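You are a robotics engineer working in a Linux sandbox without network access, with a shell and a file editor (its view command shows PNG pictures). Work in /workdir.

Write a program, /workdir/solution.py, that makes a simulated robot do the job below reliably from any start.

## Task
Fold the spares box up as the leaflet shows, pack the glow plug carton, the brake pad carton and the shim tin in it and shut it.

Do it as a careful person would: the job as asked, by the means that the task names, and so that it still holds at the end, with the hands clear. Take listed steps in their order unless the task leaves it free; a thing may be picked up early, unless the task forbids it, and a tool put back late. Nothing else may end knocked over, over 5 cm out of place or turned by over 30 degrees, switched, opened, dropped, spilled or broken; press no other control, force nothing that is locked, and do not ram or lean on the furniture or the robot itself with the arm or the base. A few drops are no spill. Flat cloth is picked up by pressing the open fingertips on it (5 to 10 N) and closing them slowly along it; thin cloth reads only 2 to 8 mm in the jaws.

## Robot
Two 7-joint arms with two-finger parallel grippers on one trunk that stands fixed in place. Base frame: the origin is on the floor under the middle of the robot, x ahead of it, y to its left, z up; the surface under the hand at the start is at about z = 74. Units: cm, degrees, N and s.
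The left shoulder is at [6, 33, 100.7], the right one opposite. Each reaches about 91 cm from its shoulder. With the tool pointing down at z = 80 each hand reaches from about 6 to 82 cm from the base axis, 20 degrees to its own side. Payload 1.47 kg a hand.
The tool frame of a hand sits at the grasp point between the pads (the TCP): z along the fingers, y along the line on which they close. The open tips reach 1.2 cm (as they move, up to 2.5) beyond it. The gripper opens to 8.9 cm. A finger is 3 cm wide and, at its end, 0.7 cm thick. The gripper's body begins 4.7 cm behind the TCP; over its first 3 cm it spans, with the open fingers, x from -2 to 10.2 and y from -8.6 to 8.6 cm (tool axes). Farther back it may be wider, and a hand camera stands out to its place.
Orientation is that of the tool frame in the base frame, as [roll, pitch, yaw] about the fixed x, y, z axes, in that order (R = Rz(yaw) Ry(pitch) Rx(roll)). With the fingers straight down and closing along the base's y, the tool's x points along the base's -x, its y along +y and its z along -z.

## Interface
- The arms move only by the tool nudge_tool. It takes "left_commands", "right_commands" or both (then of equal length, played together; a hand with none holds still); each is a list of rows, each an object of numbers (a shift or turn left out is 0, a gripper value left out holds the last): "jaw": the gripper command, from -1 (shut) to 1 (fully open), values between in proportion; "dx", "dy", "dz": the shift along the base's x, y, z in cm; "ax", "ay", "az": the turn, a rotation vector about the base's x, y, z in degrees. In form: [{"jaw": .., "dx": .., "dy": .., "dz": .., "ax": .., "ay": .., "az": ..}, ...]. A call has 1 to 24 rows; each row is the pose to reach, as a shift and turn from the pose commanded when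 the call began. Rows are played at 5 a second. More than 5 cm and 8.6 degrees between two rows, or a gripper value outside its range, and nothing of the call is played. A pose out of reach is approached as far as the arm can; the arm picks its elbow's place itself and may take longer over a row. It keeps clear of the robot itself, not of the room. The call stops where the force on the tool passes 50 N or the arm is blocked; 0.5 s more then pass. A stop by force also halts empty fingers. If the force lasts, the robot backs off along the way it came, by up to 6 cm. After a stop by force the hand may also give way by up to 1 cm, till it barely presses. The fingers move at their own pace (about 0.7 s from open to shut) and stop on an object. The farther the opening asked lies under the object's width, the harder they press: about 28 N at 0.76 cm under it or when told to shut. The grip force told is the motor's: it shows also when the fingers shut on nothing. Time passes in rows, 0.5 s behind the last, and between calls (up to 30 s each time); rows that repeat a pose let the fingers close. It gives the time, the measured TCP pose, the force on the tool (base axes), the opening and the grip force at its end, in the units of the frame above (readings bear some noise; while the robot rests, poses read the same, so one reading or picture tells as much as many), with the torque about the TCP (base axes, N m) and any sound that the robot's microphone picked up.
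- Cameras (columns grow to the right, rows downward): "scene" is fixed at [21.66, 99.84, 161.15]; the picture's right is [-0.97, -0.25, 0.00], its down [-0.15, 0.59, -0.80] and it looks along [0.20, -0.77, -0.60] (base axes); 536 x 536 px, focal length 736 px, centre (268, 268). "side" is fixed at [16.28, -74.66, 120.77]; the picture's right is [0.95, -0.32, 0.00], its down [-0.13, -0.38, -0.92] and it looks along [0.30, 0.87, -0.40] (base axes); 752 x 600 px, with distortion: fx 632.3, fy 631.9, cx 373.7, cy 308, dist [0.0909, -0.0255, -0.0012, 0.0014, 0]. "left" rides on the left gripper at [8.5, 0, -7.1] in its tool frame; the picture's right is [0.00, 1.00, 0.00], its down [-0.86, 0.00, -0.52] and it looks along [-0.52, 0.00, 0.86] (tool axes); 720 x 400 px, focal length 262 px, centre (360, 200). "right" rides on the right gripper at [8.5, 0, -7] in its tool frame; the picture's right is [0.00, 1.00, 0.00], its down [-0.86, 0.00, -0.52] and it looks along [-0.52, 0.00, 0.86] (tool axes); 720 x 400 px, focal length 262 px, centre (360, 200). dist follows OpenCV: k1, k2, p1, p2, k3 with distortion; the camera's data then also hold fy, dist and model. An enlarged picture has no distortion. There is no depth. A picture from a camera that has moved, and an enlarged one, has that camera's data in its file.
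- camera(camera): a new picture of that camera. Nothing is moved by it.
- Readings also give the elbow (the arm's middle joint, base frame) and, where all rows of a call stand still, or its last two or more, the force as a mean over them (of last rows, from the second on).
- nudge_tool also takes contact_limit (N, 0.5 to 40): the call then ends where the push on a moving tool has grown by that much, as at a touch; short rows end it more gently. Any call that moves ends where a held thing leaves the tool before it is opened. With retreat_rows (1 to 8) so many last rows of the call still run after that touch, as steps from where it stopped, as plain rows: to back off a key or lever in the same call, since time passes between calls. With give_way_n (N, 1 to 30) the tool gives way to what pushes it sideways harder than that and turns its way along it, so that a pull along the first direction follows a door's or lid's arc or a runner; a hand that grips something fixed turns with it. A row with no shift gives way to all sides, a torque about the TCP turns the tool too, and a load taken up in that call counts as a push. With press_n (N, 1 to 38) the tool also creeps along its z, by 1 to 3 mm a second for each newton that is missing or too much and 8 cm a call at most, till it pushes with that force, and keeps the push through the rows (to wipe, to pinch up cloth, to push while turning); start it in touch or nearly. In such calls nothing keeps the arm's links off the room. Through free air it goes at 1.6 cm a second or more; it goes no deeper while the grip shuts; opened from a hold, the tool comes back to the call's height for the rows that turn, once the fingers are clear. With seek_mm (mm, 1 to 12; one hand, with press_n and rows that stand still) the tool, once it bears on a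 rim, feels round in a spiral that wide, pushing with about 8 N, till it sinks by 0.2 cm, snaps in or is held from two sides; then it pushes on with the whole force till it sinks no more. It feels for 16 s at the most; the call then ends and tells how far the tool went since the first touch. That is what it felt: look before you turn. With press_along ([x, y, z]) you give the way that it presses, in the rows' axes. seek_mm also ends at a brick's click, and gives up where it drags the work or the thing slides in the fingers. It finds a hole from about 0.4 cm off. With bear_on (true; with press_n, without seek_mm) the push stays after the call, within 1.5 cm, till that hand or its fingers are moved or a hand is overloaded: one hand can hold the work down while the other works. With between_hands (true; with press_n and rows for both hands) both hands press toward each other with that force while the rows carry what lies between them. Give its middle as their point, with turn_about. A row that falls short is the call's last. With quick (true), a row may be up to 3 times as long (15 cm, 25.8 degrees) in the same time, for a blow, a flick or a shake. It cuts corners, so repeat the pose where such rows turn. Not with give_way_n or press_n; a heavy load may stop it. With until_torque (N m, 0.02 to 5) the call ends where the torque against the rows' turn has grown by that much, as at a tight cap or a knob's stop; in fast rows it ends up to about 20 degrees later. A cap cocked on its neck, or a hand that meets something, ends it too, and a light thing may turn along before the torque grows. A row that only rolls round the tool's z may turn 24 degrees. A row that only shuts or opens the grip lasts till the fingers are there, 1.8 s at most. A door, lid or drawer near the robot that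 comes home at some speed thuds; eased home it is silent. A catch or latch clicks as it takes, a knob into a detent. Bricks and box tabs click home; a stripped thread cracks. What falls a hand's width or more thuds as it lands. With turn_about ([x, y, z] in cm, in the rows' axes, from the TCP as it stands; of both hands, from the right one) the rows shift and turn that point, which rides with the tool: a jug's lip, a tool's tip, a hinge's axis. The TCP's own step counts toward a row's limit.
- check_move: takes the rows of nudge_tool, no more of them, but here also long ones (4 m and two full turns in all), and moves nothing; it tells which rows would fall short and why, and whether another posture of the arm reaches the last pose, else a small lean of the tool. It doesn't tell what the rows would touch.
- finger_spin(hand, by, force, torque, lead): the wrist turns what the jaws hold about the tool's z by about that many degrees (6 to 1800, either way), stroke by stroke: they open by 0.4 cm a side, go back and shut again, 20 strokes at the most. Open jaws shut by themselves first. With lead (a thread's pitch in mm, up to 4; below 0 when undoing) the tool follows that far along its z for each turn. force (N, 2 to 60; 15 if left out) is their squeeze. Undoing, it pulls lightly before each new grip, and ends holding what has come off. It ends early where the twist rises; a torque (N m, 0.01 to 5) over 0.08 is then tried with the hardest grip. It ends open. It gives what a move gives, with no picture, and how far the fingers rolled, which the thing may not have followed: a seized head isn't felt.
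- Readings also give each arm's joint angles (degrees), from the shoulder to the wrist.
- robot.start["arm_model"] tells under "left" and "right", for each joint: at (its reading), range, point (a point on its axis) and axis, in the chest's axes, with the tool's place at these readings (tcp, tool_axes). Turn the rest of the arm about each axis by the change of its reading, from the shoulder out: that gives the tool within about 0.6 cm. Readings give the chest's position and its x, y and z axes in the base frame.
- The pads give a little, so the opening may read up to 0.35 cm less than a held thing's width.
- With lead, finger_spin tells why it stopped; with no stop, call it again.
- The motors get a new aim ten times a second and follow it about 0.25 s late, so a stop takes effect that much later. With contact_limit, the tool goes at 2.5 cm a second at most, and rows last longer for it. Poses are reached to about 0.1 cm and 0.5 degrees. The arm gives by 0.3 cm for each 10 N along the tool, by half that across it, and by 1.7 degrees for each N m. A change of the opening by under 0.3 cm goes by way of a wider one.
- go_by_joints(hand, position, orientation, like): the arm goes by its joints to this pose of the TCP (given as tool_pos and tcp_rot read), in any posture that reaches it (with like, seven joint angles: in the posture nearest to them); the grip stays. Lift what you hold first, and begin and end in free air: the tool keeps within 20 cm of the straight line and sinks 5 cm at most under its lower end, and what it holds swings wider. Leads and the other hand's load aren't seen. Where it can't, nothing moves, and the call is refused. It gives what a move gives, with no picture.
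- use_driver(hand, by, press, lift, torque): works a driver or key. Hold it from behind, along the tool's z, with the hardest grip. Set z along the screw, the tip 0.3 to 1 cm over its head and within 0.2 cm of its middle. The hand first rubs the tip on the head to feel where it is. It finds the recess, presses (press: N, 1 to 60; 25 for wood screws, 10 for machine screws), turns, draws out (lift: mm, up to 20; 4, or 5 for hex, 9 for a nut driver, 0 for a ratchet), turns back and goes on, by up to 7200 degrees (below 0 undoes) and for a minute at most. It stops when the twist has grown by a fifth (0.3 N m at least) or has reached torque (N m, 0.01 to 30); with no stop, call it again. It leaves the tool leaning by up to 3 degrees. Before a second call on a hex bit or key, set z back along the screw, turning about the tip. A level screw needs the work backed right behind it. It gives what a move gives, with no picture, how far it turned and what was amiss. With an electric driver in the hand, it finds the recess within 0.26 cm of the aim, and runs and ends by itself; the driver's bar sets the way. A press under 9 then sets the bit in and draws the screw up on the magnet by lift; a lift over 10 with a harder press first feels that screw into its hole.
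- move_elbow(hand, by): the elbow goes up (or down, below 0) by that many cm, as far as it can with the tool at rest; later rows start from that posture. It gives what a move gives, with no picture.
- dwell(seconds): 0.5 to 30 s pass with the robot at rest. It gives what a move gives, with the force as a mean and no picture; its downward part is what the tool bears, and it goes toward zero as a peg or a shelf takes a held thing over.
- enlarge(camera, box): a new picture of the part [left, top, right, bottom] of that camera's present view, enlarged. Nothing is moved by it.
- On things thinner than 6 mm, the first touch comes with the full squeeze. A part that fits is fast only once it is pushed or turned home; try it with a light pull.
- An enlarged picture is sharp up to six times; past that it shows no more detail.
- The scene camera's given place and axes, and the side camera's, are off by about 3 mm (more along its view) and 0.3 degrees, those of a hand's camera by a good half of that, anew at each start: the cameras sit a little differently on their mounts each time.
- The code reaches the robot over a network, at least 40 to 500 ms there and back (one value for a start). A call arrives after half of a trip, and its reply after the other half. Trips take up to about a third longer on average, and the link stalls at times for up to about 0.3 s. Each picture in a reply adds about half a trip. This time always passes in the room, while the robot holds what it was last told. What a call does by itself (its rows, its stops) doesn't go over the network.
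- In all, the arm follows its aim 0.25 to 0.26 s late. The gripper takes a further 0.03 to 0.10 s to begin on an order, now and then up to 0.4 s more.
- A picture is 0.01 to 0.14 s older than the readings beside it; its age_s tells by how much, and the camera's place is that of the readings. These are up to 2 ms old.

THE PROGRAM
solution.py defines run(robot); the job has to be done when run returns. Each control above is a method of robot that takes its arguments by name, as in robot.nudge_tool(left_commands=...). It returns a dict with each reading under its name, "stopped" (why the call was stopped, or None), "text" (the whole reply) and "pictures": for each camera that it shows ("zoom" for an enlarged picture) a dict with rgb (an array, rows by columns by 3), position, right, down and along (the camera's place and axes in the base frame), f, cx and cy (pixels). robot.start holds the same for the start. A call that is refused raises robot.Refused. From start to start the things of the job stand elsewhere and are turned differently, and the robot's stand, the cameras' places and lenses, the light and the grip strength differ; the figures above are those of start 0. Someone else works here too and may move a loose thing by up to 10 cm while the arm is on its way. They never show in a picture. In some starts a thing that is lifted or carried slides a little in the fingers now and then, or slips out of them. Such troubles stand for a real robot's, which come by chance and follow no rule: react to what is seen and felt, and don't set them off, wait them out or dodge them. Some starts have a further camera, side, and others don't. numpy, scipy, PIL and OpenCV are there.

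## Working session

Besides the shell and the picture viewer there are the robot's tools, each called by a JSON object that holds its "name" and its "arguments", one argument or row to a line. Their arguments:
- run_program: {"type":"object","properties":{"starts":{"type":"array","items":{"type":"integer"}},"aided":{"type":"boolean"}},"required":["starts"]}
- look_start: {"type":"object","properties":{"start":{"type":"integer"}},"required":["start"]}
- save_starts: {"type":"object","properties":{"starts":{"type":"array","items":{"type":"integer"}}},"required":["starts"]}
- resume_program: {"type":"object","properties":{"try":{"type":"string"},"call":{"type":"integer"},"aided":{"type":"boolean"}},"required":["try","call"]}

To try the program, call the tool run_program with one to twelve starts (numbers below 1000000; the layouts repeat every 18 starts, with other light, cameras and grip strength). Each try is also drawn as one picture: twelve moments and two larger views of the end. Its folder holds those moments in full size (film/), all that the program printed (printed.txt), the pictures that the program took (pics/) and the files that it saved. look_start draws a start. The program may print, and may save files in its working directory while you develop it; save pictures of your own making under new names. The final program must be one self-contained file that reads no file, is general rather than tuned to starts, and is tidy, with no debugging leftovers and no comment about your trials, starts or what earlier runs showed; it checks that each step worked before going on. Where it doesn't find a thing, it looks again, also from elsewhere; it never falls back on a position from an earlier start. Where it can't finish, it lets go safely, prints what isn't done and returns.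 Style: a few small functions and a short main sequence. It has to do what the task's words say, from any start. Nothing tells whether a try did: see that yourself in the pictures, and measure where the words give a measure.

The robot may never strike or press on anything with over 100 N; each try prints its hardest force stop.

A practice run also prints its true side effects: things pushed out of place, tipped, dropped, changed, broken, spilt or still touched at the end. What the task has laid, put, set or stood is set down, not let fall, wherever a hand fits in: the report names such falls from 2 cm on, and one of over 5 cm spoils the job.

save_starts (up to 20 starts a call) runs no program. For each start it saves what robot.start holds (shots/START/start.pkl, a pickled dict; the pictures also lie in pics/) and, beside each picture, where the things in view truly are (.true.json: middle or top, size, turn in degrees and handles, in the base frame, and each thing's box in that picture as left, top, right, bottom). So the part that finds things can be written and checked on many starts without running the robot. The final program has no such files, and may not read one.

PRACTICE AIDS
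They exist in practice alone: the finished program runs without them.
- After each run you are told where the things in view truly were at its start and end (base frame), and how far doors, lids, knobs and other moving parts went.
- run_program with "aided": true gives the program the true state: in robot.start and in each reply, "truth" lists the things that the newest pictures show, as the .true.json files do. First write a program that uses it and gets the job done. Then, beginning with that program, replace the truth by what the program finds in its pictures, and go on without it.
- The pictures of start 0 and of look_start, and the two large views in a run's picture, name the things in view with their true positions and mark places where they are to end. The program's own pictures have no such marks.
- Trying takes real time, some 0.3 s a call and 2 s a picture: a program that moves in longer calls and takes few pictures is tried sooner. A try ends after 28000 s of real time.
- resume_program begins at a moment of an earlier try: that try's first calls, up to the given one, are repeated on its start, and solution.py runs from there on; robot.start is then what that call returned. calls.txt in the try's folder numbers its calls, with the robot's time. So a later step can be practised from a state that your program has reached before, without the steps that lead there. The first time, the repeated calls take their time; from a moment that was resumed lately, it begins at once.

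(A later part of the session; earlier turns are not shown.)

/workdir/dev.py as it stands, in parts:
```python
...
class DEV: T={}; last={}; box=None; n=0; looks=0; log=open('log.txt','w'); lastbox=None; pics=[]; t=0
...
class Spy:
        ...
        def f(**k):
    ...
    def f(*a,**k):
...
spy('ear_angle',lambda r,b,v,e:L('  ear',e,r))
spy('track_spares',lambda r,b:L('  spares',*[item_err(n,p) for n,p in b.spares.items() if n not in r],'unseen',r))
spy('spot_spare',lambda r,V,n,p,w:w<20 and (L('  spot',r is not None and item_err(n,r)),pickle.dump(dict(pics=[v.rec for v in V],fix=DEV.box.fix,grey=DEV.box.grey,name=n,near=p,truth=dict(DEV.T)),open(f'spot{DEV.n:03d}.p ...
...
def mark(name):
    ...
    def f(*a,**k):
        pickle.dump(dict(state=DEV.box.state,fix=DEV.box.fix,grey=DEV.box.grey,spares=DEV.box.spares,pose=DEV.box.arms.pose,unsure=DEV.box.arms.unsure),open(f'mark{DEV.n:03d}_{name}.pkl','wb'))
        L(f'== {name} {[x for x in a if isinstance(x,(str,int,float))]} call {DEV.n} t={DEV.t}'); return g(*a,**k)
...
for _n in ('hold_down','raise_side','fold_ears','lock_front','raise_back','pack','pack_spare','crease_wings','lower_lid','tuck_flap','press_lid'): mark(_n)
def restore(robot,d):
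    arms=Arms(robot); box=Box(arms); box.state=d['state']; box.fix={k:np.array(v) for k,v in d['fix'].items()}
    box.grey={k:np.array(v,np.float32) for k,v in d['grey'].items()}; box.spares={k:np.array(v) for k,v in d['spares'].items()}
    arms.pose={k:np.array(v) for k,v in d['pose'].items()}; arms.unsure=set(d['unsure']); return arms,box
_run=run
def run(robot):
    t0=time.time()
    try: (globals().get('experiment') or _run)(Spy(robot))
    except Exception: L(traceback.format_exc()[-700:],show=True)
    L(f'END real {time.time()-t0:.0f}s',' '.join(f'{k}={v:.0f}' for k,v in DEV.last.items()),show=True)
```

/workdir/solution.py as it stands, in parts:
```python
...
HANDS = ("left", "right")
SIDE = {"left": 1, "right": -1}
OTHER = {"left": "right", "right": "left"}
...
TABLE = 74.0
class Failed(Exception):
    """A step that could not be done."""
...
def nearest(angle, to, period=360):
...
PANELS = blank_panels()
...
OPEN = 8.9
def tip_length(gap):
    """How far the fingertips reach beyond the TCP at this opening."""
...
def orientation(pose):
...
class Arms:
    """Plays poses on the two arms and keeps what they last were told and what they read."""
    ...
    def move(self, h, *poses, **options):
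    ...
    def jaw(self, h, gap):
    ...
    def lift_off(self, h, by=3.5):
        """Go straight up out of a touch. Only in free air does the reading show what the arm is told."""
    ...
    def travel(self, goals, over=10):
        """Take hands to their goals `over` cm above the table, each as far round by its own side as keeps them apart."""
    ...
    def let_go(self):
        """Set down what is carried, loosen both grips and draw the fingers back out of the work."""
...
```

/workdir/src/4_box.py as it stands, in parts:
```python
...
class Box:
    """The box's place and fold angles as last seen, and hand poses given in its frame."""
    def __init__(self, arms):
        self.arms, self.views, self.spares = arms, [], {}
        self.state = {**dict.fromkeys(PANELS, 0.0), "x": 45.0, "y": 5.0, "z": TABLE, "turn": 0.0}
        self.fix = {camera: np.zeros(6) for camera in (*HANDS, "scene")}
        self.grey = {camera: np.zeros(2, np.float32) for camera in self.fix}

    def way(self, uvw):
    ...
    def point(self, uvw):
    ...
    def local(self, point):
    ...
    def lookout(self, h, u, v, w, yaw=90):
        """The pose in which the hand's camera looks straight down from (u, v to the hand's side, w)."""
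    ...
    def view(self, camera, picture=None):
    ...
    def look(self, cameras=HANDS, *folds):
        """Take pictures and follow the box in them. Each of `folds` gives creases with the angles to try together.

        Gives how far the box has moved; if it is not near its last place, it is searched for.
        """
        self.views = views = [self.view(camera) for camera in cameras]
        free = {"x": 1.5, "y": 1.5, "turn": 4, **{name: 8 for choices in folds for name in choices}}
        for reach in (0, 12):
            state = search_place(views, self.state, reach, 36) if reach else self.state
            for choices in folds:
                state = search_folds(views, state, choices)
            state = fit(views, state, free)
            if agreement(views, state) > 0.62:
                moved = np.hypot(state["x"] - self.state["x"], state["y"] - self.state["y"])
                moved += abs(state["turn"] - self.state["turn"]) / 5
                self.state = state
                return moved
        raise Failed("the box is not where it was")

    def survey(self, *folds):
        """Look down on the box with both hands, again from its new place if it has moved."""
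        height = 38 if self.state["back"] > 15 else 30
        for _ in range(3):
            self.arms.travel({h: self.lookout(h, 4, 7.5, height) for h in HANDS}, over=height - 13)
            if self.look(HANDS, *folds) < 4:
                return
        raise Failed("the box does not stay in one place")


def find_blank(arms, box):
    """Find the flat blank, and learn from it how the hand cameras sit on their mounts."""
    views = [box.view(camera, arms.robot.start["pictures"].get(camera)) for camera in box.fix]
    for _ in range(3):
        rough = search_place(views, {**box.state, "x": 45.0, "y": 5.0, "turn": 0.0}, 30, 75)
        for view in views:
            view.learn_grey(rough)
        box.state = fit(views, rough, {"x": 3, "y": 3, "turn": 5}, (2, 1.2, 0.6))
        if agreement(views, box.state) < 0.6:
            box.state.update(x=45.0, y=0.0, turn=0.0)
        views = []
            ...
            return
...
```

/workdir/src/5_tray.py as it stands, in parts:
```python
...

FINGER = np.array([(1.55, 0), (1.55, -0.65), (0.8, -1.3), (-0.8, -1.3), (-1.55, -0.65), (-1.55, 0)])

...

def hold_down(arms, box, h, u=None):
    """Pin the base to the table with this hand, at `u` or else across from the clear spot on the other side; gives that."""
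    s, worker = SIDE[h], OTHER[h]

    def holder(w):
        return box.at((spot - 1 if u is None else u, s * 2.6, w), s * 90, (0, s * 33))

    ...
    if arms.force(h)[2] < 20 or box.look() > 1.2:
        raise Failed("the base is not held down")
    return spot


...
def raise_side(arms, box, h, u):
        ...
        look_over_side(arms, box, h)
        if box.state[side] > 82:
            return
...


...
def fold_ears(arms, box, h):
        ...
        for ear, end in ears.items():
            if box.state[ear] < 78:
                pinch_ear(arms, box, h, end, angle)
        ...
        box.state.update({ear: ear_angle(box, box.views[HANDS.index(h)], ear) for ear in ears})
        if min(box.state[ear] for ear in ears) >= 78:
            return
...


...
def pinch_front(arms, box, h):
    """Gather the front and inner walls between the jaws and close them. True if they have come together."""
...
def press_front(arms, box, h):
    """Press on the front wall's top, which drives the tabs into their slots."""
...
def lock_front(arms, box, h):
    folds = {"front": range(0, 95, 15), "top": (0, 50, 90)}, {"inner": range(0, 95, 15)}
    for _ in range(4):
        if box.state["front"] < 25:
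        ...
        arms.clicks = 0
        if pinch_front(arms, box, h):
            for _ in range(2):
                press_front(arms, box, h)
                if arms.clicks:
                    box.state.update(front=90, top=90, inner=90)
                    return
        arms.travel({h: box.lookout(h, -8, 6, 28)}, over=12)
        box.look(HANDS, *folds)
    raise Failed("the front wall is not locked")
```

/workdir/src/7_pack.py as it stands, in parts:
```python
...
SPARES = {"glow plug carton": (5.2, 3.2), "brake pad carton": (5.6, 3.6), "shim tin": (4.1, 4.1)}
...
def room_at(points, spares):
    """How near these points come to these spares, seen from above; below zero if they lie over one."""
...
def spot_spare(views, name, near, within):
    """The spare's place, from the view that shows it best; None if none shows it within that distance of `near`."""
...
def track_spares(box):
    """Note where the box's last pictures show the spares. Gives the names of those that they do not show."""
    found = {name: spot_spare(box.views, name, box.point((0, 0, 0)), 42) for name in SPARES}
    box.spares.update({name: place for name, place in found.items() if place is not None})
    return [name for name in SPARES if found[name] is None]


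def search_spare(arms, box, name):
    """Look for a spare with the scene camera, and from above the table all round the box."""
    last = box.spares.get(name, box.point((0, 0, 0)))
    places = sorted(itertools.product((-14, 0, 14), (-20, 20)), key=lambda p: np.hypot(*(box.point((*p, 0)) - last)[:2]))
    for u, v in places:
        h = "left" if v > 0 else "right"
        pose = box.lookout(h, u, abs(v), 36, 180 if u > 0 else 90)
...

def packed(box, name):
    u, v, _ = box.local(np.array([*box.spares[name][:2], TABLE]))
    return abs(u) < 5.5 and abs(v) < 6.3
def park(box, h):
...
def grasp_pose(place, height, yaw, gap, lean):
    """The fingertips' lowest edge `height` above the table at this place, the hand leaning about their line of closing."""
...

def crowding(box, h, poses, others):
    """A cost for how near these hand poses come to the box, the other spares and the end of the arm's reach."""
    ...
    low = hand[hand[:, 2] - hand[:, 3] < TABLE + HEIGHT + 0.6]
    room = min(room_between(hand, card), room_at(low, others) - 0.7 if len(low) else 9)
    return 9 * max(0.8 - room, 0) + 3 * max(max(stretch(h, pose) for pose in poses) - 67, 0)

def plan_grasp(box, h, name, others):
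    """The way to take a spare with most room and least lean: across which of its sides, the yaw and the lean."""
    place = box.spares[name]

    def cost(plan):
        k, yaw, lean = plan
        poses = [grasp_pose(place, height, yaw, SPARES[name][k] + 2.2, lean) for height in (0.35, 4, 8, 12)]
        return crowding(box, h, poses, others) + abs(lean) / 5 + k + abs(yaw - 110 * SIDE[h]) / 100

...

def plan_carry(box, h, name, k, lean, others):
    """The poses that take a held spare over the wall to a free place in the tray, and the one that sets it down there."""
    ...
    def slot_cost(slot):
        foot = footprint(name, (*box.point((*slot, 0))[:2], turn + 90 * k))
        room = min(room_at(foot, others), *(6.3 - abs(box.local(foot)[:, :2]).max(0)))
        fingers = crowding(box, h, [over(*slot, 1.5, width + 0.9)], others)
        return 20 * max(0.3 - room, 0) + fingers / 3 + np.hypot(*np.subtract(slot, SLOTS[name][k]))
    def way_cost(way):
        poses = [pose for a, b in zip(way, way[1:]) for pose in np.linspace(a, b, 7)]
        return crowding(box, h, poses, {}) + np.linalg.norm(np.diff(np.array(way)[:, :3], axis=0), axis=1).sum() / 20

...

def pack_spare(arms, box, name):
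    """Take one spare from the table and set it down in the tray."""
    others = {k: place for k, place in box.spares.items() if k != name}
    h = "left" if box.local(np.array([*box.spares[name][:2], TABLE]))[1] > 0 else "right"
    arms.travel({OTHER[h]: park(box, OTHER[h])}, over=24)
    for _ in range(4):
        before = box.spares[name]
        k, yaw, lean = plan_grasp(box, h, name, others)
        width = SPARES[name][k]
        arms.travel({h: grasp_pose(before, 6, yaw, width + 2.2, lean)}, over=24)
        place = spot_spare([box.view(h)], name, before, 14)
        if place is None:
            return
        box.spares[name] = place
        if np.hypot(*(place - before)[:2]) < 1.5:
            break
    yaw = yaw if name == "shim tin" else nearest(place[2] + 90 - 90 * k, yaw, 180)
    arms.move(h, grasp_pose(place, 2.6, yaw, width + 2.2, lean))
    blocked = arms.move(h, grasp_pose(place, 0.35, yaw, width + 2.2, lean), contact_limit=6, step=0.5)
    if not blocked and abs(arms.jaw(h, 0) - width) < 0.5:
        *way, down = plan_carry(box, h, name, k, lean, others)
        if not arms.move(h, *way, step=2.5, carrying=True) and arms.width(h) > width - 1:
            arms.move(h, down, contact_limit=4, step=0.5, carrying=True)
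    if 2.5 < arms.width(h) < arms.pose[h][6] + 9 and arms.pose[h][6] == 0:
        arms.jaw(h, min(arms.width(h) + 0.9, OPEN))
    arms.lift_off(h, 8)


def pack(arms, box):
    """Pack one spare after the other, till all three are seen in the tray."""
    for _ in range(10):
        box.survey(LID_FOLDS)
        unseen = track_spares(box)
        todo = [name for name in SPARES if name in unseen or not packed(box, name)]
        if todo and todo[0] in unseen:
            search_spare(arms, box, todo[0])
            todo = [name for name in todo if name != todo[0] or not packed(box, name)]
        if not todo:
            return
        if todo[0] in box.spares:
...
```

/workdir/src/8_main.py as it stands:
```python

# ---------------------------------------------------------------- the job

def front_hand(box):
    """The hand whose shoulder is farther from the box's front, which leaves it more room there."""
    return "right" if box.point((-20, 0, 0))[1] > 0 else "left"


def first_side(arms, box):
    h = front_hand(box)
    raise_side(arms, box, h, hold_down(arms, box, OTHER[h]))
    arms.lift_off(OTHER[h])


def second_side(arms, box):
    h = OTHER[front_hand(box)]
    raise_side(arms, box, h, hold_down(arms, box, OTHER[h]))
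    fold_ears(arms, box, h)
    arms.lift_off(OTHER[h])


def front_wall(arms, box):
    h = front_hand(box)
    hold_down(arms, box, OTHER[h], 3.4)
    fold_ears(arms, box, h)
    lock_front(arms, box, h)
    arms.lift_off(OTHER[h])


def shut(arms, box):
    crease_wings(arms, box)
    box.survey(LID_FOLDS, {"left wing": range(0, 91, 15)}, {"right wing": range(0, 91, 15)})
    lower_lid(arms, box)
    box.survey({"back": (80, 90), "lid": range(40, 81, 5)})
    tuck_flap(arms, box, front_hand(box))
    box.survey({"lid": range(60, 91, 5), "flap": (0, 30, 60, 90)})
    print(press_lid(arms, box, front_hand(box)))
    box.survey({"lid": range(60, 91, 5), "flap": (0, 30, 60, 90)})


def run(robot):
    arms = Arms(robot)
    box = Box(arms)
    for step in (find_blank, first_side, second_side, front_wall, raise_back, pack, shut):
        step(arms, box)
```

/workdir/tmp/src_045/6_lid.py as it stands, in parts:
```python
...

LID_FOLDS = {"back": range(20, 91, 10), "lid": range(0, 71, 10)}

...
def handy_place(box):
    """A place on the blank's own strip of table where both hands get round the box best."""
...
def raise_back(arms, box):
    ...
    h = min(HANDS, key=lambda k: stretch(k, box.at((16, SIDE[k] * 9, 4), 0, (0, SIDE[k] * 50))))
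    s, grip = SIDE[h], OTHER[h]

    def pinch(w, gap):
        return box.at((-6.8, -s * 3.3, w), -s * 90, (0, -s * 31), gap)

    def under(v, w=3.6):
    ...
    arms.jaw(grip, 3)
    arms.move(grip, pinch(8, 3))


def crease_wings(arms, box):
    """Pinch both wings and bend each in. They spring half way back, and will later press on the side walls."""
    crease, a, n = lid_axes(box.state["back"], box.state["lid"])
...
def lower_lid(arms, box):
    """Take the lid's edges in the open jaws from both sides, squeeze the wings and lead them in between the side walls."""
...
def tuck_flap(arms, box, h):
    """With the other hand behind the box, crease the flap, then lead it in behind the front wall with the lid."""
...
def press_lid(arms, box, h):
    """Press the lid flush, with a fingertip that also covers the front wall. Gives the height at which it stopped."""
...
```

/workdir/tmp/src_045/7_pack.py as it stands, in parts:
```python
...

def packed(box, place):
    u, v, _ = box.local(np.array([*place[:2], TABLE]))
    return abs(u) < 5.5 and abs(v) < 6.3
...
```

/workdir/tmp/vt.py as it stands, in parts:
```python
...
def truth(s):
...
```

{"name": "run_program", "arguments": {
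  "starts": [1,10,11,17],
  "aided": true
}}

```text
start 1: the program ran to its end; ended at 19 s after 7 calls; force stops 0; side effects: none; picture: runs/046_start1/film.png
truly, at the start (base frame, cm): spares box middle [35.6, 21.8, 74.1], turned -121.0 degrees; glow plug carton middle [38.7, -4.2, 74.9], turned -165.0 degrees; spares box inside top [35.7, 21.7, 74.3], turned -121.0 degrees; brake pad carton middle [53.1, 30.3, 74.9], turned -140.0 degrees; shim tin middle [38.2, -12.8, 74.9], turned 45.0 degrees; spares box right lid wing middle [46.7, 4.7, 74.1], turned to 0.0 degrees (shut 90.0, open 0.0); spares box left side middle [40.7, 30.2, 74.1], turned to 0.0 degrees (shut 90.0, open 0.0); spares box left front ear middle [32.5, 35.2, 74.1], turned to -0.0 degrees (shut 90.0, open 0.0); spares box right back ear middle [38.3, 8.7, 74.1], turned to 0.0 degrees (shut 90.0, open 0.0); spares box lid flap middle [58.1, 8.0, 74.1], turned to 0.0 degrees (shut 90.0, open 0.0); spares box lid middle [51.0, 12.4, 74.1], turned to 0.0 degrees (shut 90.0, open 0.0); spares box left back ear middle [48.6, 25.4, 74.1], turned to 0.0 degrees (shut 90.0, open 0.0); spares box front wall middle [27.6, 26.7, 74.1], turned to -0.0 degrees (shut 90.0, open 0.0); spares box wall top middle [25.5, 28.0, 74.1], turned to 0.0 degrees (shut 90.0, open 0.0); spares box back wall middle [43.5, 17.0, 74.1], turned to -0.0 degrees (shut 90.0, open 0.0); spares box inner wall middle [23.4, 29.3, 74.1], turned to 0.0 degrees (shut 90.0, open 0.0)
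truly, at the end (base frame, cm): spares box middle [35.6, 21.8, 74.1], turned -121.0 degrees; glow plug carton middle [38.7, -4.2, 74.9], turned -165.0 degrees; spares box inside top [35.7, 21.7, 74.3], turned -121.0 degrees; brake pad carton middle [53.1, 30.3, 74.9], turned -140.0 degrees; shim tin middle [38.2, -12.8, 74.9], turned 45.0 degrees; spares box right back ear middle [38.3, 8.7, 74.1], turned to 0.0 degrees (shut 90.0, open 0.0); spares box left back ear middle [48.6, 25.4, 74.1], turned to 0.0 degrees (shut 90.0, open 0.0); spares box left side middle [40.7, 30.2, 74.1], turned to 0.0 degrees (shut 90.0, open 0.0); spares box right side middle [30.4, 13.5, 74.1], turned to 0.0 degrees (shut 90.0, open 0.0); spares box right lid wing middle [46.7, 4.7, 74.1], turned to 0.0 degrees (shut 90.0, open 0.0); spares box left lid wing middle [55.9, 19.8, 74.1], turned to 0.0 degrees (shut 90.0, open 0.0); spares box back wall middle [43.5, 17.0, 74.1], turned to -0.0 degrees (shut 90.0, open 0.0); spares box lid middle [51.0, 12.4, 74.1], turned to 0.0 degrees (shut 90.0, open 0.0); spares box left front ear middle [32.5, 35.2, 74.1], turned to -0.0 degrees (shut 90.0, open 0.0); spares box right front ear middle [22.3, 18.5, 74.1], turned to -0.0 degrees (shut 90.0, open 0.0); spares box front wall middle [27.6, 26.7, 74.1], turned to -0.0 degrees (shut 90.0, open 0.0)
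truly, parts that move: spares box right lid wing turns from 90 (shut) to 0 (open) degrees: 0 at the start, 0 to 0 on the way, 0 at the end; spares box left side turns from 90 (shut) to 0 (open) degrees: 0 at the start, 0 to 0 on the way, 0 at the end; spares box left front ear turns from 90 (shut) to 0 (open) degrees: -0 at the start, -0 to -0 on the way, -0 at the end; spares box right back ear turns from 90 (shut) to 0 (open) degrees: 0 at the start, 0 to 0 on the way, 0 at the end; spares box lid flap turns from 90 (shut) to 0 (open) degrees: 0 at the start, 0 to 0 on the way, 0 at the end; spares box lid turns from 90 (shut) to 0 (open) degrees: 0 at the start, 0 to 0 on the way, 0 at the end; spares box left back ear turns from 90 (shut) to 0 (open) degrees: 0 at the start, 0 to 0 on the way, 0 at the end; spares box front wall turns from 90 (shut) to 0 (open) degrees: -0 at the start, -0 to -0 on the way, -0 at the end
begin 01:33:34
err(-0.08,0.00,-0.6)  01:34:09
END real 35s

start 10: the program ran to its end; ended at 15 s after 7 calls; force stops 0; side effects: none; picture: runs/046_start10/film.png
truly, at the start (base frame, cm): spares box middle [56.0, -3.8, 74.1], turned -55.0 degrees; glow plug carton middle [38.5, 7.5, 74.9], turned 39.0 degrees; spares box inside top [56.2, -3.7, 74.3], turned -55.0 degrees; brake pad carton middle [57.1, 17.7, 74.9], turned 5.0 degrees; shim tin middle [63.3, -23.8, 74.9], turned -104.0 degrees; spares box inner wall middle [44.4, -12.1, 74.1], turned to 0.0 degrees (shut 90.0, open 0.0); spares box wall top middle [46.4, -10.7, 74.1], turned to -0.0 degrees (shut 90.0, open 0.0); spares box right front ear middle [53.9, -17.4, 74.1], turned to -0.0 degrees (shut 90.0, open 0.0); spares box front wall middle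 [48.4, -9.3, 74.1], turned to -0.0 degrees (shut 90.0, open 0.0); spares box left side middle [50.3, 4.2, 74.1], turned to 0.0 degrees (shut 90.0, open 0.0); spares box left back ear middle [57.9, 9.5, 74.1], turned to 0.0 degrees (shut 90.0, open 0.0); spares box left front ear middle [42.6, -1.4, 74.1], turned to -0.0 degrees (shut 90.0, open 0.0); spares box right side middle [61.7, -11.8, 74.1], turned to 0.0 degrees (shut 90.0, open 0.0); spares box left lid wing middle [65.9, 14.0, 74.1], turned to 0.0 degrees (shut 90.0, open 0.0); spares box back wall middle [63.6, 1.6, 74.1], turned to -0.0 degrees (shut 90.0, open 0.0)
truly, at the end (base frame, cm): spares box middle [56.0, -3.8, 74.1], turned -55.0 degrees; glow plug carton middle [38.5, 7.5, 74.9], turned 39.0 degrees; spares box inside top [56.2, -3.7, 74.3], turned -55.0 degrees; brake pad carton middle [57.1, 17.7, 74.9], turned 5.0 degrees; shim tin middle [63.3, -23.8, 74.9], turned -104.0 degrees; spares box left back ear middle [57.9, 9.5, 74.1], turned to 0.0 degrees (shut 90.0, open 0.0); spares box right back ear middle [69.3, -6.4, 74.1], turned to 0.0 degrees (shut 90.0, open 0.0); spares box left side middle [50.3, 4.2, 74.1], turned to 0.0 degrees (shut 90.0, open 0.0); spares box right side middle [61.7, -11.8, 74.1], turned to 0.0 degrees (shut 90.0, open 0.0); spares box left lid wing middle [65.9, 14.0, 74.1], turned to 0.0 degrees (shut 90.0, open 0.0); spares box right lid wing middle [76.1, -0.4, 74.1], turned to 0.0 degrees (shut 90.0, open 0.0); spares box back wall middle [63.6, 1.6, 74.1], turned to -0.0 degrees (shut 90.0, open 0.0); spares box lid middle [70.8, 6.7, 74.1], turned to 0.0 degrees (shut 90.0, open 0.0); spares box left front ear middle [42.6, -1.4, 74.1], turned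 to -0.0 degrees (shut 90.0, open 0.0); spares box right front ear middle [53.9, -17.4, 74.1], turned to -0.0 degrees (shut 90.0, open 0.0); spares box front wall middle [48.4, -9.3, 74.1], turned to -0.0 degrees (shut 90.0, open 0.0)
truly, parts that move: spares box inner wall turns from 90 (shut) to 0 (open) degrees: 0 at the start, 0 to 0 on the way, 0 at the end; spares box wall top turns from 90 (shut) to 0 (open) degrees: -0 at the start, -0 to -0 on the way, -0 at the end; spares box right front ear turns from 90 (shut) to 0 (open) degrees: -0 at the start, -0 to -0 on the way, -0 at the end; spares box front wall turns from 90 (shut) to 0 (open) degrees: -0 at the start, -0 to -0 on the way, -0 at the end; spares box left side turns from 90 (shut) to 0 (open) degrees: 0 at the start, 0 to 0 on the way, 0 at the end; spares box left back ear turns from 90 (shut) to 0 (open) degrees: 0 at the start, 0 to 0 on the way, 0 at the end; spares box left front ear turns from 90 (shut) to 0 (open) degrees: -0 at the start, -0 to -0 on the way, -0 at the end; spares box right side turns from 90 (shut) to 0 (open) degrees: 0 at the start, 0 to 0 on the way, 0 at the end
begin 01:33:34
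err(0.02,-0.16,0.3)  01:34:06
END real 32s

start 11: the program ran to its end; ended at 20 s after 7 calls; force stops 0; side effects: none; picture: runs/046_start11/film.png
truly, at the start (base frame, cm): spares box middle [35.7, 14.0, 74.1], turned -96.0 degrees; glow plug carton middle [31.9, 30.1, 74.9], turned 97.0 degrees; spares box inside top [35.9, 13.9, 74.3], turned -96.0 degrees; brake pad carton middle [56.6, 28.6, 74.9], turned 116.0 degrees; shim tin middle [41.3, -12.0, 74.9], turned -27.0 degrees; spares box right lid wing middle [53.0, 3.2, 74.1], turned to 0.0 degrees (shut 90.0, open 0.0); spares box right back ear middle [43.9, 3.2, 74.1], turned to 0.0 degrees (shut 90.0, open 0.0); spares box lid middle [53.7, 12.0, 74.1], turned to -0.0 degrees (shut 90.0, open 0.0); spares box back wall middle [45.0, 13.0, 74.1], turned to -0.0 degrees (shut 90.0, open 0.0); spares box lid flap middle [62.0, 11.2, 74.1], turned to 0.0 degrees (shut 90.0, open 0.0); spares box right side middle [34.6, 4.2, 74.1], turned to 0.0 degrees (shut 90.0, open 0.0); spares box left lid wing middle [54.9, 20.8, 74.1], turned to 0.0 degrees (shut 90.0, open 0.0); spares box left back ear middle [45.9, 22.7, 74.1], turned to 0.0 degrees (shut 90.0, open 0.0); spares box left side middle [36.7, 23.7, 74.1], turned to 0.0 degrees (shut 90.0, open 0.0); spares box right front ear middle [25.2, 5.2, 74.1], turned to -0.0 degrees (shut 90.0, open 0.0); spares box left front ear middle [27.2, 24.7, 74.1], turned to -0.0 degrees (shut 90.0, open 0.0)
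truly, at the end (base frame, cm): spares box middle [35.7, 14.0, 74.1], turned -96.0 degrees; glow plug carton middle [31.9, 30.1, 74.9], turned 97.0 degrees; spares box inside top [35.9, 13.9, 74.3], turned -96.0 degrees; brake pad carton middle [56.6, 28.6, 74.9], turned 116.0 degrees; shim tin middle [41.3, -12.0, 74.9], turned -27.0 degrees; spares box left back ear middle [45.9, 22.7, 74.1], turned to 0.0 degrees (shut 90.0, open 0.0); spares box right back ear middle [43.9, 3.2, 74.1], turned to 0.0 degrees (shut 90.0, open 0.0); spares box left side middle [36.7, 23.7, 74.1], turned to 0.0 degrees (shut 90.0, open 0.0); spares box right side middle [34.6, 4.2, 74.1], turned to 0.0 degrees (shut 90.0, open 0.0); spares box right lid wing middle [53.0, 3.2, 74.1], turned to 0.0 degrees (shut 90.0, open 0.0); spares box left lid wing middle [54.9, 20.8, 74.1], turned to 0.0 degrees (shut 90.0, open 0.0); spares box back wall middle [45.0, 13.0, 74.1], turned to -0.0 degrees (shut 90.0, open 0.0); spares box lid middle [53.7, 12.0, 74.1], turned to -0.0 degrees (shut 90.0, open 0.0); spares box left front ear middle [27.2, 24.7, 74.1], turned to -0.0 degrees (shut 90.0, open 0.0); spares box right front ear middle [25.2, 5.2, 74.1], turned to -0.0 degrees (shut 90.0, open 0.0); spares box front wall middle [26.4, 15.0, 74.1], turned to -0.0 degrees (shut 90.0, open 0.0)
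truly, parts that move: spares box right lid wing turns from 90 (shut) to 0 (open) degrees: 0 at the start, 0 to 0 on the way, 0 at the end; spares box right back ear turns from 90 (shut) to 0 (open) degrees: 0 at the start, 0 to 0 on the way, 0 at the end; spares box lid turns from 90 (shut) to 0 (open) degrees: -0 at the start, -0 to -0 on the way, -0 at the end; spares box back wall turns from 90 (shut) to 0 (open) degrees: -0 at the start, -0 to -0 on the way, -0 at the end; spares box lid flap turns from 90 (shut) to 0 (open) degrees: 0 at the start, 0 to 0 on the way, 0 at the end; spares box right side turns from 90 (shut) to 0 (open) degrees: 0 at the start, 0 to 0 on the way, 0 at the end; spares box left lid wing turns from 90 (shut) to 0 (open) degrees: 0 at the start, 0 to 0 on the way, 0 at the end; spares box left back ear turns from 90 (shut) to 0 (open) degrees: 0 at the start, 0 to 0 on the way, 0 at the end
begin 01:33:35
err(-0.01,-0.12,0.1)  01:34:09
END real 35s

start 17: the program ran to its end; ended at 17 s after 7 calls; force stops 0; side effects: none; picture: runs/046_start17/film.png
truly, at the start (base frame, cm): spares box middle [53.9, -4.4, 74.1], turned -43.0 degrees; glow plug carton middle [39.6, 10.8, 74.9], turned 172.0 degrees; spares box inside top [54.0, -4.2, 74.3], turned -43.0 degrees; brake pad carton middle [45.8, 17.5, 74.9], turned 50.0 degrees; shim tin middle [79.5, -11.9, 74.9], turned 71.0 degrees; spares box right front ear middle [54.6, -18.0, 74.1], turned to -0.0 degrees (shut 90.0, open 0.0); spares box right side middle [61.1, -11.1, 74.1], turned to 0.0 degrees (shut 90.0, open 0.0); spares box inner wall middle [44.2, -14.8, 74.1], turned to 0.0 degrees (shut 90.0, open 0.0); spares box wall top middle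 [45.8, -13.0, 74.1], turned to -0.0 degrees (shut 90.0, open 0.0); spares box left lid wing middle [60.0, 15.1, 74.1], turned to 0.0 degrees (shut 90.0, open 0.0); spares box front wall middle [47.5, -11.2, 74.1], turned to -0.0 degrees (shut 90.0, open 0.0); spares box left back ear middle [53.1, 9.1, 74.1], turned to 0.0 degrees (shut 90.0, open 0.0); spares box left side middle [46.7, 2.3, 74.1], turned to 0.0 degrees (shut 90.0, open 0.0); spares box right back ear middle [67.4, -4.3, 74.1], turned to 0.0 degrees (shut 90.0, open 0.0); spares box lid middle [66.3, 8.9, 74.1], turned to 0.0 degrees (shut 90.0, open 0.0); spares box back wall middle [60.3, 2.5, 74.1], turned to -0.0 degrees (shut 90.0, open 0.0)
truly, at the end (base frame, cm): spares box middle [53.9, -4.4, 74.1], turned -43.0 degrees; glow plug carton middle [39.6, 10.8, 74.9], turned 172.0 degrees; spares box inside top [54.0, -4.2, 74.3], turned -43.0 degrees; brake pad carton middle [45.8, 17.5, 74.9], turned 50.0 degrees; shim tin middle [79.5, -11.9, 74.9], turned 71.0 degrees; spares box right back ear middle [67.4, -4.3, 74.1], turned to 0.0 degrees (shut 90.0, open 0.0); spares box left back ear middle [53.1, 9.1, 74.1], turned to 0.0 degrees (shut 90.0, open 0.0); spares box right side middle [61.1, -11.1, 74.1], turned to 0.0 degrees (shut 90.0, open 0.0); spares box left side middle [46.7, 2.3, 74.1], turned to 0.0 degrees (shut 90.0, open 0.0); spares box right lid wing middle [72.9, 3.1, 74.1], turned to 0.0 degrees (shut 90.0, open 0.0); spares box left lid wing middle [60.0, 15.1, 74.1], turned to 0.0 degrees (shut 90.0, open 0.0); spares box back wall middle [60.3, 2.5, 74.1], turned to -0.0 degrees (shut 90.0, open 0.0); spares box lid middle [66.3, 8.9, 74.1], turned to 0.0 degrees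 (shut 90.0, open 0.0); spares box right front ear middle [54.6, -18.0, 74.1], turned to -0.0 degrees (shut 90.0, open 0.0); spares box left front ear middle [40.2, -4.6, 74.1], turned to -0.0 degrees (shut 90.0, open 0.0); spares box front wall middle [47.5, -11.2, 74.1], turned to -0.0 degrees (shut 90.0, open 0.0)
truly, parts that move: spares box right front ear turns from 90 (shut) to 0 (open) degrees: -0 at the start, -0 to -0 on the way, -0 at the end; spares box right side turns from 90 (shut) to 0 (open) degrees: 0 at the start, 0 to 0 on the way, 0 at the end; spares box inner wall turns from 90 (shut) to 0 (open) degrees: 0 at the start, 0 to 0 on the way, 0 at the end; spares box wall top turns from 90 (shut) to 0 (open) degrees: -0 at the start, -0 to -0 on the way, -0 at the end; spares box left lid wing turns from 90 (shut) to 0 (open) degrees: 0 at the start, 0 to 0 on the way, 0 at the end; spares box front wall turns from 90 (shut) to 0 (open) degrees: -0 at the start, -0 to -0 on the way, -0 at the end; spares box left back ear turns from 90 (shut) to 0 (open) degrees: 0 at the start, 0 to 0 on the way, 0 at the end; spares box left side turns from 90 (shut) to 0 (open) degrees: 0 at the start, 0 to 0 on the way, 0 at the end
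begin 01:33:34
err(0.06,-0.03,0.1)  01:34:05
END real 31s
```

```bash
cd /workdir; for d in $(ls -d runs/* | tail -4); do echo $d; cat $d/log.txt | cut -c1-200; done
```

```text
runs/046_start1
begin 01:33:34
1 find_blank l(4.0,10.6,20.6) r(3.9,-10.5,20.6)   
2 find_blank l(4.0,10.6,20.6) r(3.9,-10.5,20.6)   
5 find_blank l(8.0,13.0,15.0) r(8.2,-13.1,14.9)   
  spares glow err(-0.17,-0.16,0) brak err(-0.02,-0.02,0) shim err(-0.14,-0.30,16) unseen []
7 BLANK err(-0.08,0.00,-0.6)  z74.06 [ 0.01 -0.02 -0.07  0.01 -0.12 -0.14] [ 0.14  0.14  0.14  0.    0.09 -0.19]
err(-0.08,0.00,-0.6)  01:34:09
END real 35s 
runs/046_start10
begin 01:33:34
1 find_blank l(4.0,10.6,20.4) r(4.1,-10.4,20.5)   FAR70 
2 find_blank l(4.0,10.6,20.4) r(4.1,-10.5,20.5)   
5 find_blank l(7.9,13.0,14.9) r(7.9,-12.9,15.0)   FAR70 
  spares glow err(-0.16,-0.07,-0) brak err(0.08,-0.01,-0) shim err(0.01,-0.34,-2) unseen []
7 BLANK err(0.02,-0.16,0.3)  z74.06 [ 0.06 -0.03 -0.21  0.03  0.04 -0.06] [-0.26  0.06  0.13 -0.06 -0.04 -0.12]
err(0.02,-0.16,0.3)  01:34:06
END real 32s 
runs/046_start11
begin 01:33:35
1 find_blank l(6.7,18.9,23.2) r(10.2,-11.3,21.9)   
2 find_blank l(4.0,10.5,20.6) r(3.9,-10.5,20.4)   
5 find_blank l(8.1,13.1,15.2) r(8.1,-13.1,15.1)   
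  spares glow err(-0.24,-0.06,-0) brak err(0.05,0.01,-0) shim err(-0.08,-0.34,-87) unseen []
7 BLANK err(-0.01,-0.12,0.1)  z74.07 [ 0.2   0.26 -0.23  0.1  -0.09  0.32] [ 0.01 -0.1  -0.1   0.06  0.09  0.01]
err(-0.01,-0.12,0.1)  01:34:09
END real 35s 
runs/046_start17
begin 01:33:34
1 find_blank l(4.6,11.2,20.8) r(3.1,-11.0,20.7)   FAR72 
2 find_blank l(3.8,10.5,20.6) r(3.9,-10.4,20.7)   
5 find_blank l(8.0,13.0,15.0) r(7.9,-12.9,14.7)   FAR72 
  spares glow err(-0.02,0.03,-0) brak err(-0.01,-0.01,1) shim err(0.26,-0.32,-12) unseen []
7 BLANK err(0.06,-0.03,0.1)  z74.07 [ 0.01  0.1   0.06 -0.2  -0.25  0.12] [-0.02 -0.03 -0.23  0.09  0.04 -0.07]
err(0.06,-0.03,0.1)  01:34:05
END real 31s 
```

```bash
cd /workdir && python3 - <<'EOF'
def sub(path, old, new):
    s=open(path).read(); assert old in s, (path, old[:60]); open(path,'w').write(s.replace(old,new,1))
def between(path, a, b, new):
    s=open(path).read(); i=s.index(a); j=s.index(b,i) if b else len(s); open(path,'w').write(s[:i]+new+s[j:])

sub('src/4_box.py','''        self.arms, self.views, self.spares = arms, [], {}
''','''        self.arms, self.views, self.spares = arms, [], {}
        self.holder, self.locked = None, False
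''')
sub('src/4_box.py','''    def survey(self, *folds):''','''    def front_hand(self):
        """The hand whose shoulder is farther from the box's front, which leaves it more room there."""
        return "right" if self.point((-20, 0, 0))[1] > 0 else "left"

    def survey(self, *folds):''')
between('src/4_box.py','        height = 38 if','\n\ndef find_blank','''        height, cameras = 38 if self.state["back"] > 15 else 32, HANDS
        for _ in range(4):
            self.arms.travel({h: self.lookout(h, 4, 7.5, height) for h in HANDS}, over=height - 14)
            try:
                if self.look(cameras, *folds) < 4:
                    return
            except Failed:
                height, cameras = 46, (*HANDS, "scene")
        raise Failed("the box was not found again")
''')
sub('src/4_box.py','for reach in (0, 12):','for reach in (0, 12.5, 25):')

sub('src/5_tray.py','''    s, worker = SIDE[h], OTHER[h]

    def holder(w):''','''    s, worker = SIDE[h], OTHER[h]
    release(arms, box)

    def holder(w):''')
sub('src/5_tray.py','''def hold_down(''','''def release(arms, box):
    if box.holder:
        arms.lift_off(box.holder)
    box.holder = None


def hold_down(''')
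sub('src/5_tray.py','''        raise Failed("the base is not held down")
''','''        raise Failed("the base is not held down")
    box.holder = h
''')
sub('src/5_tray.py','''FINGER = ''','''STANDS = 80
FRONT_FOLDS = {"front": range(0, 95, 15), "top": (0, 50, 90)}, {"inner": range(0, 95, 15)}
FINGER = ''')
sub('src/5_tray.py','''        if box.state[side] > 82:''','''        if box.state[side] > STANDS + 2:''')
sub('src/5_tray.py','if box.state[ear] < 78:','if box.state[ear] < STANDS:')
sub('src/5_tray.py','for ear in ears) >= 78:','for ear in ears) >= STANDS:')
sub('src/5_tray.py','''    folds = {"front": range(0, 95, 15), "top": (0, 50, 90)}, {"inner": range(0, 95, 15)}
''','')
sub('src/5_tray.py','''        if pinch_front(arms, box, h):
            for _ in range(2):
                press_front(arms, box, h)
                if arms.clicks:
                    box.state.update(front=90, top=90, inner=90)
                    return
''','''        if pinch_front(arms, box, h):
            press_front(arms, box, h)
        if arms.clicks:
            box.state.update(front=90, top=90, inner=90)
            box.locked = True
            return
''')
sub('src/5_tray.py','box.look(HANDS, *folds)','box.look(HANDS, *FRONT_FOLDS)')
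open('src/5_tray.py','a').write('''

def fold_tray(arms, box):
    """Side walls up, ears in, front wall up, over and locked. One hand always pins the base."""
    front = box.front_hand()
    for h in (front, OTHER[front]):
        if box.state[h + " side"] < STANDS:
            raise_side(arms, box, h, hold_down(arms, box, OTHER[h]))
    if min(box.state[f"{OTHER[front]} {end} ear"] for end in ("front", "back")) < STANDS:
        if box.holder != front:
            hold_down(arms, box, front, 1)
        fold_ears(arms, box, OTHER[front])
    if not box.locked:
        hold_down(arms, box, OTHER[front], 3.4)
        fold_ears(arms, box, front)
        lock_front(arms, box, front)
    release(arms, box)
''')
sub('src/6_lid.py','LID_FOLDS = {"back": range(20, 91, 10), "lid": range(0, 71, 10)}','''LID_FOLDS = {"back": range(0, 91, 15), "lid": range(0, 91, 10)}
TAB_FOLDS = {"left wing": range(0, 91, 15)}, {"right wing": range(0, 91, 15)}, {"flap": range(0, 91, 15)}''')
sub('src/6_lid.py','''    s, grip = SIDE[h], OTHER[h]

    def pinch(w, gap):''','''    s, grip = SIDE[h], OTHER[h]
    if box.state["back"] > 30:
        return

    def pinch(w, gap):''')
sub('src/6_lid.py','''    arms.move(grip, pinch(8, 3))
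''','''    arms.move(grip, pinch(8, 3))
    box.survey(LID_FOLDS)
    if box.state["back"] < 30:
        raise Failed("the back wall is not up")
''')
open('src/6_lid.py','a').write('''

def shut(arms, box):
    """Do what the lid, its wings and its flap still need, till it is seen to stay shut."""
    pressed = False
    for _ in range(9):
        slope, wing = 180 - box.state["back"] - box.state["lid"], min(box.state[h + " wing"] for h in HANDS)
        if slope > 45 and wing < 35:
            crease_wings(arms, box)
        elif slope > 45:
            lower_lid(arms, box)
        elif wing < 70 or slope < 12 and box.state["flap"] < 70:
            raise Failed("a wing or the flap is outside")
        elif slope > 12:
            tuck_flap(arms, box, box.front_hand())
        elif not pressed:
            pressed = press_lid(arms, box, box.front_hand()) < 5
        else:
            return
        box.survey(LID_FOLDS, *TAB_FOLDS)
    raise Failed("the lid does not stay shut")
''')
between('src/7_pack.py','def pack_spare',None,'''def pack_spare(arms, box, name):
    """Take one spare from the table and set it down in the tray. Its place is unknown till it is seen again."""
    place = box.spares.pop(name)
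    h = "left" if box.local(np.array([*place[:2], TABLE]))[1] > 0 else "right"
    arms.travel({OTHER[h]: park(box, OTHER[h])}, over=24)
    for _ in range(4):
        k, yaw, lean = plan_grasp(box, h, name, place)
        width, before = SPARES[name][k], place
        arms.travel({h: grasp_pose(place, 6, yaw, width + 2.2, lean)}, over=24)
        place = spot_spare([box.view(h)], name, before, 14)
        if place is None or packed(box, place):
            return
        if np.hypot(*(place - before)[:2]) < 1.5:
            break
    yaw = yaw if name == "shim tin" else nearest(place[2] + 90 - 90 * k, yaw, 180)
    arms.move(h, grasp_pose(place, 2.6, yaw, width + 2.2, lean))
    if not arms.move(h, grasp_pose(place, 0.35, yaw, width + 2.2, lean), contact_limit=6, step=0.5):
        if abs(arms.jaw(h, 0) - width) < 0.5:
            *way, down = plan_carry(box, h, name, k, lean)
            if not arms.move(h, *way, step=2.5, carrying=True) and arms.width(h) > width - 1:
                arms.move(h, down, contact_limit=4, step=0.5, carrying=True)
        arms.jaw(h, min(arms.width(h) + 0.9, OPEN))
    arms.lift_off(h, 8)


def pack(arms, box):
    """Pack one spare after the other, till all three have been seen in the tray."""
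    for _ in range(10):
        track_spares(box)
        todo = [name for name in SPARES if name not in box.spares or not packed(box, box.spares[name])]
        if not todo:
            return
        if todo[0] not in box.spares:
            search_spare(arms, box, todo[0])
        if not packed(box, box.spares[todo[0]]):
            pack_spare(arms, box, todo[0])
        box.survey(LID_FOLDS)
    raise Failed("not all is packed")
''')
sub('src/7_pack.py','''def packed(box, name):
    u, v, _ = box.local(np.array([*box.spares[name][:2], TABLE]))''','''def packed(box, place):
    u, v, _ = box.local(np.array([*place[:2], TABLE]))''')
sub('src/7_pack.py','def plan_grasp(box, h, name, others):','def plan_grasp(box, h, name, place):')
sub('src/7_pack.py','''    place = box.spares[name]

    def cost(plan):''','''    def cost(plan):''')
sub('src/7_pack.py','crowding(box, h, poses, others) + abs','crowding(box, h, poses) + abs')
sub('src/7_pack.py','def crowding(box, h, poses, others):','def crowding(box, h, poses):')
sub('src/7_pack.py','room_at(low, others)','room_at(low, box.spares)')
sub('src/7_pack.py','def plan_carry(box, h, name, k, lean, others):','def plan_carry(box, h, name, k, lean):')
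sub('src/7_pack.py','room_at(foot, others)','room_at(foot, box.spares)')
sub('src/7_pack.py','width + 0.9)], others)','width + 0.9)])')
sub('src/7_pack.py','crowding(box, h, poses, {})','crowding(box, h, poses)')
sub('src/7_pack.py','''    """Note where the box's last pictures show the spares. Gives the names of those that they do not show."""
    found = {name: spot_spare(box.views, name, box.point((0, 0, 0)), 42) for name in SPARES}
    box.spares.update({name: place for name, place in found.items() if place is not None})
    return [name for name in SPARES if found[name] is None]
''','''    """Note where the box's last pictures show the spares."""
    for name in SPARES:
        place = spot_spare(box.views, name, box.point((0, 0, 0)), 42)
        if place is not None:
            box.spares[name] = place
''')
sub('src/7_pack.py','''    last = box.spares.get(name, box.point((0, 0, 0)))
    places = sorted(itertools.product((-14, 0, 14), (-20, 20)), key=lambda p: np.hypot(*(box.point((*p, 0)) - last)[:2]))
    for u, v in places:
''','''    for u, v in itertools.product((0, -14, 14), (-20, 20)):
''')
open('src/8_main.py','w').write('''

# ---------------------------------------------------------------- the job
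# Each step comes with the creases to look at anew if it has to be taken up again.

STEPS = (
    ("find the blank", find_blank, None),
    ("fold the tray", fold_tray, (*[{h + " side": range(0, 100, 10)} for h in HANDS], *FRONT_FOLDS)),
    ("raise the back wall", raise_back, (LID_FOLDS,)),
    ("pack the spares", pack, (LID_FOLDS,)),
    ("shut the lid", shut, (LID_FOLDS, *TAB_FOLDS)),
)


def attempt(arms, box, step, folds):
    """Take a step; after a mishap let go, look at the box and go on from what is seen. True if the step is done."""
    for again in range(4):
        try:
            if again:
                box.holder = None
                arms.let_go()
                if folds:
                    box.survey(*folds)
            step(arms, box)
            return True
        except (Failed, arms.robot.Refused) as mishap:
            print("Mishap:", mishap)
    return False


def stand_back(arms, box):
    arms.let_go()
    arms.travel({h: park(box, h) for h in HANDS}, over=24)


def run(robot):
    arms = Arms(robot)
    box = Box(arms)
    undone = list(itertools.dropwhile(lambda step: attempt(arms, box, *step[1:]), STEPS))
    attempt(arms, box, stand_back, None)
    print("Not done: " + ", ".join(name for name, _, _ in undone) if undone else "The box is packed and shut.")
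''')
d=open('dev.py').read()
d=d.replace("for n,p in b.spares.items() if n not in r],'unseen',r))","for n,p in b.spares.items()]))")
d=d.replace("unsure=DEV.box.arms.unsure)","unsure=DEV.box.arms.unsure,holder=DEV.box.holder,locked=DEV.box.locked)")
d=d.replace("arms.unsure=set(d['unsure']);","arms.unsure=set(d['unsure']); box.holder=d['holder']; box.locked=d['locked'];")
d=d.replace("def restore(","""STEPS=tuple((n,globals()[f.__name__],x) for n,f,x in STEPS)
_print=print
def print(*a,**k):
    _print(*a,**k)
    if not k and a and str(a[0]).startswith(('Mishap','Not done','The box')): _print(DEV.n,'!!',*a,file=DEV.log,flush=True)
def restore(""")
d=d.replace("for k,v in DEV.last.items()),show=True)","for k,v in DEV.last.items()),show=True)")
open('dev.py','w').write(d)
EOF
./build.sh dev; python3 -m pyflakes solution.py 2>/dev/null | head; cat > tmp/plantest.py <<'EOF'
import glob,time,types
exec(''.join(open(f).read() for f in sorted(glob.glob('src/*.py'))))
exec('import pickle,json\ndef truth'+open('tmp/vt.py').read().split("if __name__")[0].split('def truth')[1])
np.set_printoptions(precision=1,suppress=True,linewidth=200)
for s in range(18):
    T=truth(s); b=T['spares box']; arms=types.SimpleNamespace(pose={}); box=Box(arms); t0=time.time()
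    box.state.update({k:90. for k in PANELS if k.split()[-1] in('side','ear','front','top','inner')},back=44.,lid=25.,x=b['centre'][0],y=b['centre'][1],turn=b['yaw']+90)
    box.state=handy_place(box); box.spares={n:np.array([*T[n]['centre'][:2],T[n]['yaw']]) for n in SPARES}; o=f"{s} box({box.state['x']:.0f},{box.state['y']:.0f},{box.state['turn']:.0f})"
    for n in SPARES:
        p=box.spares.pop(n); l=box.local(np.array([*p[:2],74])); h='left' if l[1]>0 else 'right'
        k,yaw,lean=plan_grasp(box,h,n,p); w=SPARES[n][k]; c=crowding(box,h,[grasp_pose(p,x,yaw,w+2.2,lean) for x in (.35,4,8,12)])
        arms.pose[h]=grasp_pose(p,.35,yaw,w,lean); way=plan_carry(box,h,n,k,lean); c2=crowding(box,h,[q for a,b in zip(way,way[1:-1]) for q in np.linspace(a,b,7)])
        tip=way[-1][:3]+orientation(way[-1])[:,2]*tip_length(w); box.spares[n]=np.array([*tip[:2],box.state['turn']+90*k])
        o+=f" | {n[:2]} uv{l[:2].round()} k{k} y{yaw:.0f} l{lean} c{c:.0f} n{len(way)} c{c2:.0f} {box.local(tip)[:2]}"
    print(o,f'{time.time()-t0:.1f}s')
EOF
python3 tmp/plantest.py
```

```text
0 box(42,-3,2) | gl uv[-10.  22.] k1 y174 l0 c0 n3 c0 [-2.4 -3.3] | br uv[-2. 20.] k0 y132 l0 c0 n3 c0 [-1.3  4. ] | sh uv[ -4. -17.] k0 y-105 l0 c0 n3 c0 [ 3.5 -0.5] 0.8s
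1 box(38,20,4) | gl uv[ -1. -24.] k0 y-75 l0 c0 n3 c0 [-1.5 -4. ] | br uv[16.  9.] k1 y40 l16 c10 n5 c1 [-1.5  2.5] | sh uv[ -2. -33.] k0 y-105 l0 c0 n3 c0 [ 3.5 -0.5] 0.8s
2 box(43,-8,0) | gl uv[-4. 20.] k0 y73 l0 c0 n3 c0 [-1.5 -4. ] | br uv[ 6. 20.] k0 y54 l0 c0 n3 c0 [-1.3  4. ] | sh uv[  1. -19.] k0 y-105 l0 c0 n3 c0 [3.2 0. ] 0.8s
3 box(43,-8,0) | gl uv[-7. 19.] k0 y163 l0 c0 n3 c0 [-1.5 -4. ] | br uv[11. 19.] k0 y35 l0 c0 n5 c0 [-1.3  4. ] | sh uv[ -2. -22.] k0 y-105 l0 c0 n3 c0 [3.2 0. ] 0.8s
4 box(44,1,0) | gl uv[-11.  17.] k0 y107 l0 c0 n3 c0 [-1.5 -4. ] | br uv[ 1. 20.] k0 y156 l0 c0 n3 c0 [-1.3  4. ] | sh uv[ -6. -30.] k0 y-105 l0 c0 n3 c0 [3.2 0. ] 0.8s
5 box(37,-3,2) | gl uv[-11.  18.] k0 y159 l0 c0 n3 c0 [-1.5 -4. ] | br uv[ 3. 18.] k0 y34 l0 c0 n3 c0 [-1.3  4. ] | sh uv[ -5. -24.] k0 y-105 l0 c0 n3 c0 [3.2 0. ] 0.8s
6 box(40,2,-6) | gl uv[ 4. 19.] k1 y123 l0 c0 n3 c0 [-2.4 -3.3] | br uv[-2. 18.] k0 y172 l0 c0 n3 c0 [-1.3  4. ] | sh uv[ -2. -22.] k0 y-105 l0 c0 n3 c0 [ 3.5 -0.5] 0.6s
7 box(43,-8,0) | gl uv[-1. 21.] k0 y56 l0 c0 n3 c0 [-1.5 -4. ] | br uv[-18.  22.] k0 y141 l0 c0 n3 c0 [-1.3  4. ] | sh uv[  1. -20.] k0 y-105 l0 c0 n3 c0 [3.2 0. ] 0.5s
8 box(44,-0,0) | gl uv[-7. 20.] k0 y127 l0 c0 n3 c0 [-1.5 -4. ] | br uv[ 9. 16.] k0 y67 l0 c0 n5 c0 [-1.3  4. ] | sh uv[-11. -19.] k0 y-105 l0 c0 n3 c0 [3.2 0. ] 0.5s
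9 box(44,-2,0) | gl uv[-7. 18.] k0 y168 l0 c0 n3 c0 [-1.5 -4. ] | br uv[-19.  19.] k0 y130 l0 c0 n3 c0 [-1.3  4. ] | sh uv[  1. -18.] k0 y-105 l0 c0 n3 c0 [3.2 0. ] 0.6s
10 box(50,-8,0) | gl uv[-12.  15.] k0 y129 l0 c0 n3 c0 [-1.5 -4. ] | br uv[ 7. 26.] k0 y95 l0 c0 n3 c0 [-1.3  4. ] | sh uv[ 13. -16.] k0 y-135 l0 c0 n5 c0 [3.2 0. ] 0.6s
11 box(36,14,0) | gl uv[-4. 16.] k0 y187 l0 c0 n3 c0 [-1.5 -4. ] | br uv[21. 15.] k0 y206 l0 c0 n5 c0 [-1.3  4. ] | sh uv[  6. -26.] k0 y-105 l0 c0 n3 c0 [3.2 0. ] 0.5s
12 box(38,3,-10) | gl uv[-13.  17.] k0 y193 l0 c0 n3 c0 [-1.5 -4. ] | br uv[ 5. 19.] k0 y198 l0 c0 n3 c0 [-1.3  4. ] | sh uv[  1. -21.] k0 y-105 l0 c0 n3 c0 [3.2 0. ] 0.5s
13 box(43,-4,0) | gl uv[-2. 22.] k0 y72 l0 c0 n3 c0 [-1.5 -4. ] | br uv[13. 25.] k0 y102 l0 c0 n3 c0 [-1.3  4. ] | sh uv[  1. -20.] k0 y-105 l0 c0 n3 c0 [3.2 0. ] 0.5s
14 box(40,2,6) | gl uv[16. 17.] k0 y186 l-8 c0 n5 c0 [-1.5 -4. ] | br uv[-10.  19.] k0 y194 l0 c0 n3 c0 [-1.3  4. ] | sh uv[ -7. -24.] k0 y-105 l0 c0 n3 c0 [ 3.2 -0. ] 0.5s
15 box(42,-8,2) | gl uv[-13.  17.] k0 y154 l0 c0 n3 c0 [-1.5 -4. ] | br uv[-2. 19.] k0 y23 l0 c0 n3 c0 [-1.3  4. ] | sh uv[ -4. -19.] k0 y-105 l0 c0 n3 c0 [ 3.2 -0. ] 0.6s
16 box(43,-9,0) | gl uv[-8. 18.] k0 y189 l0 c0 n3 c0 [-1.5 -4. ] | br uv[22. 17.] k0 y75 l0 c0 n5 c0 [-1.3  4. ] | sh uv[  4. -19.] k0 y-105 l0 c0 n3 c0 [3.2 0. ] 0.5s
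17 box(49,-10,0) | gl uv[-10.  20.] k0 y82 l0 c0 n3 c0 [-1.5 -4. ] | br uv[-3. 27.] k0 y140 l0 c0 n3 c0 [-1.3  4. ] | sh uv[30. -2.] k0 y-150 l24 c0 n5 c17 [3.5 0.5] 0.5s
```

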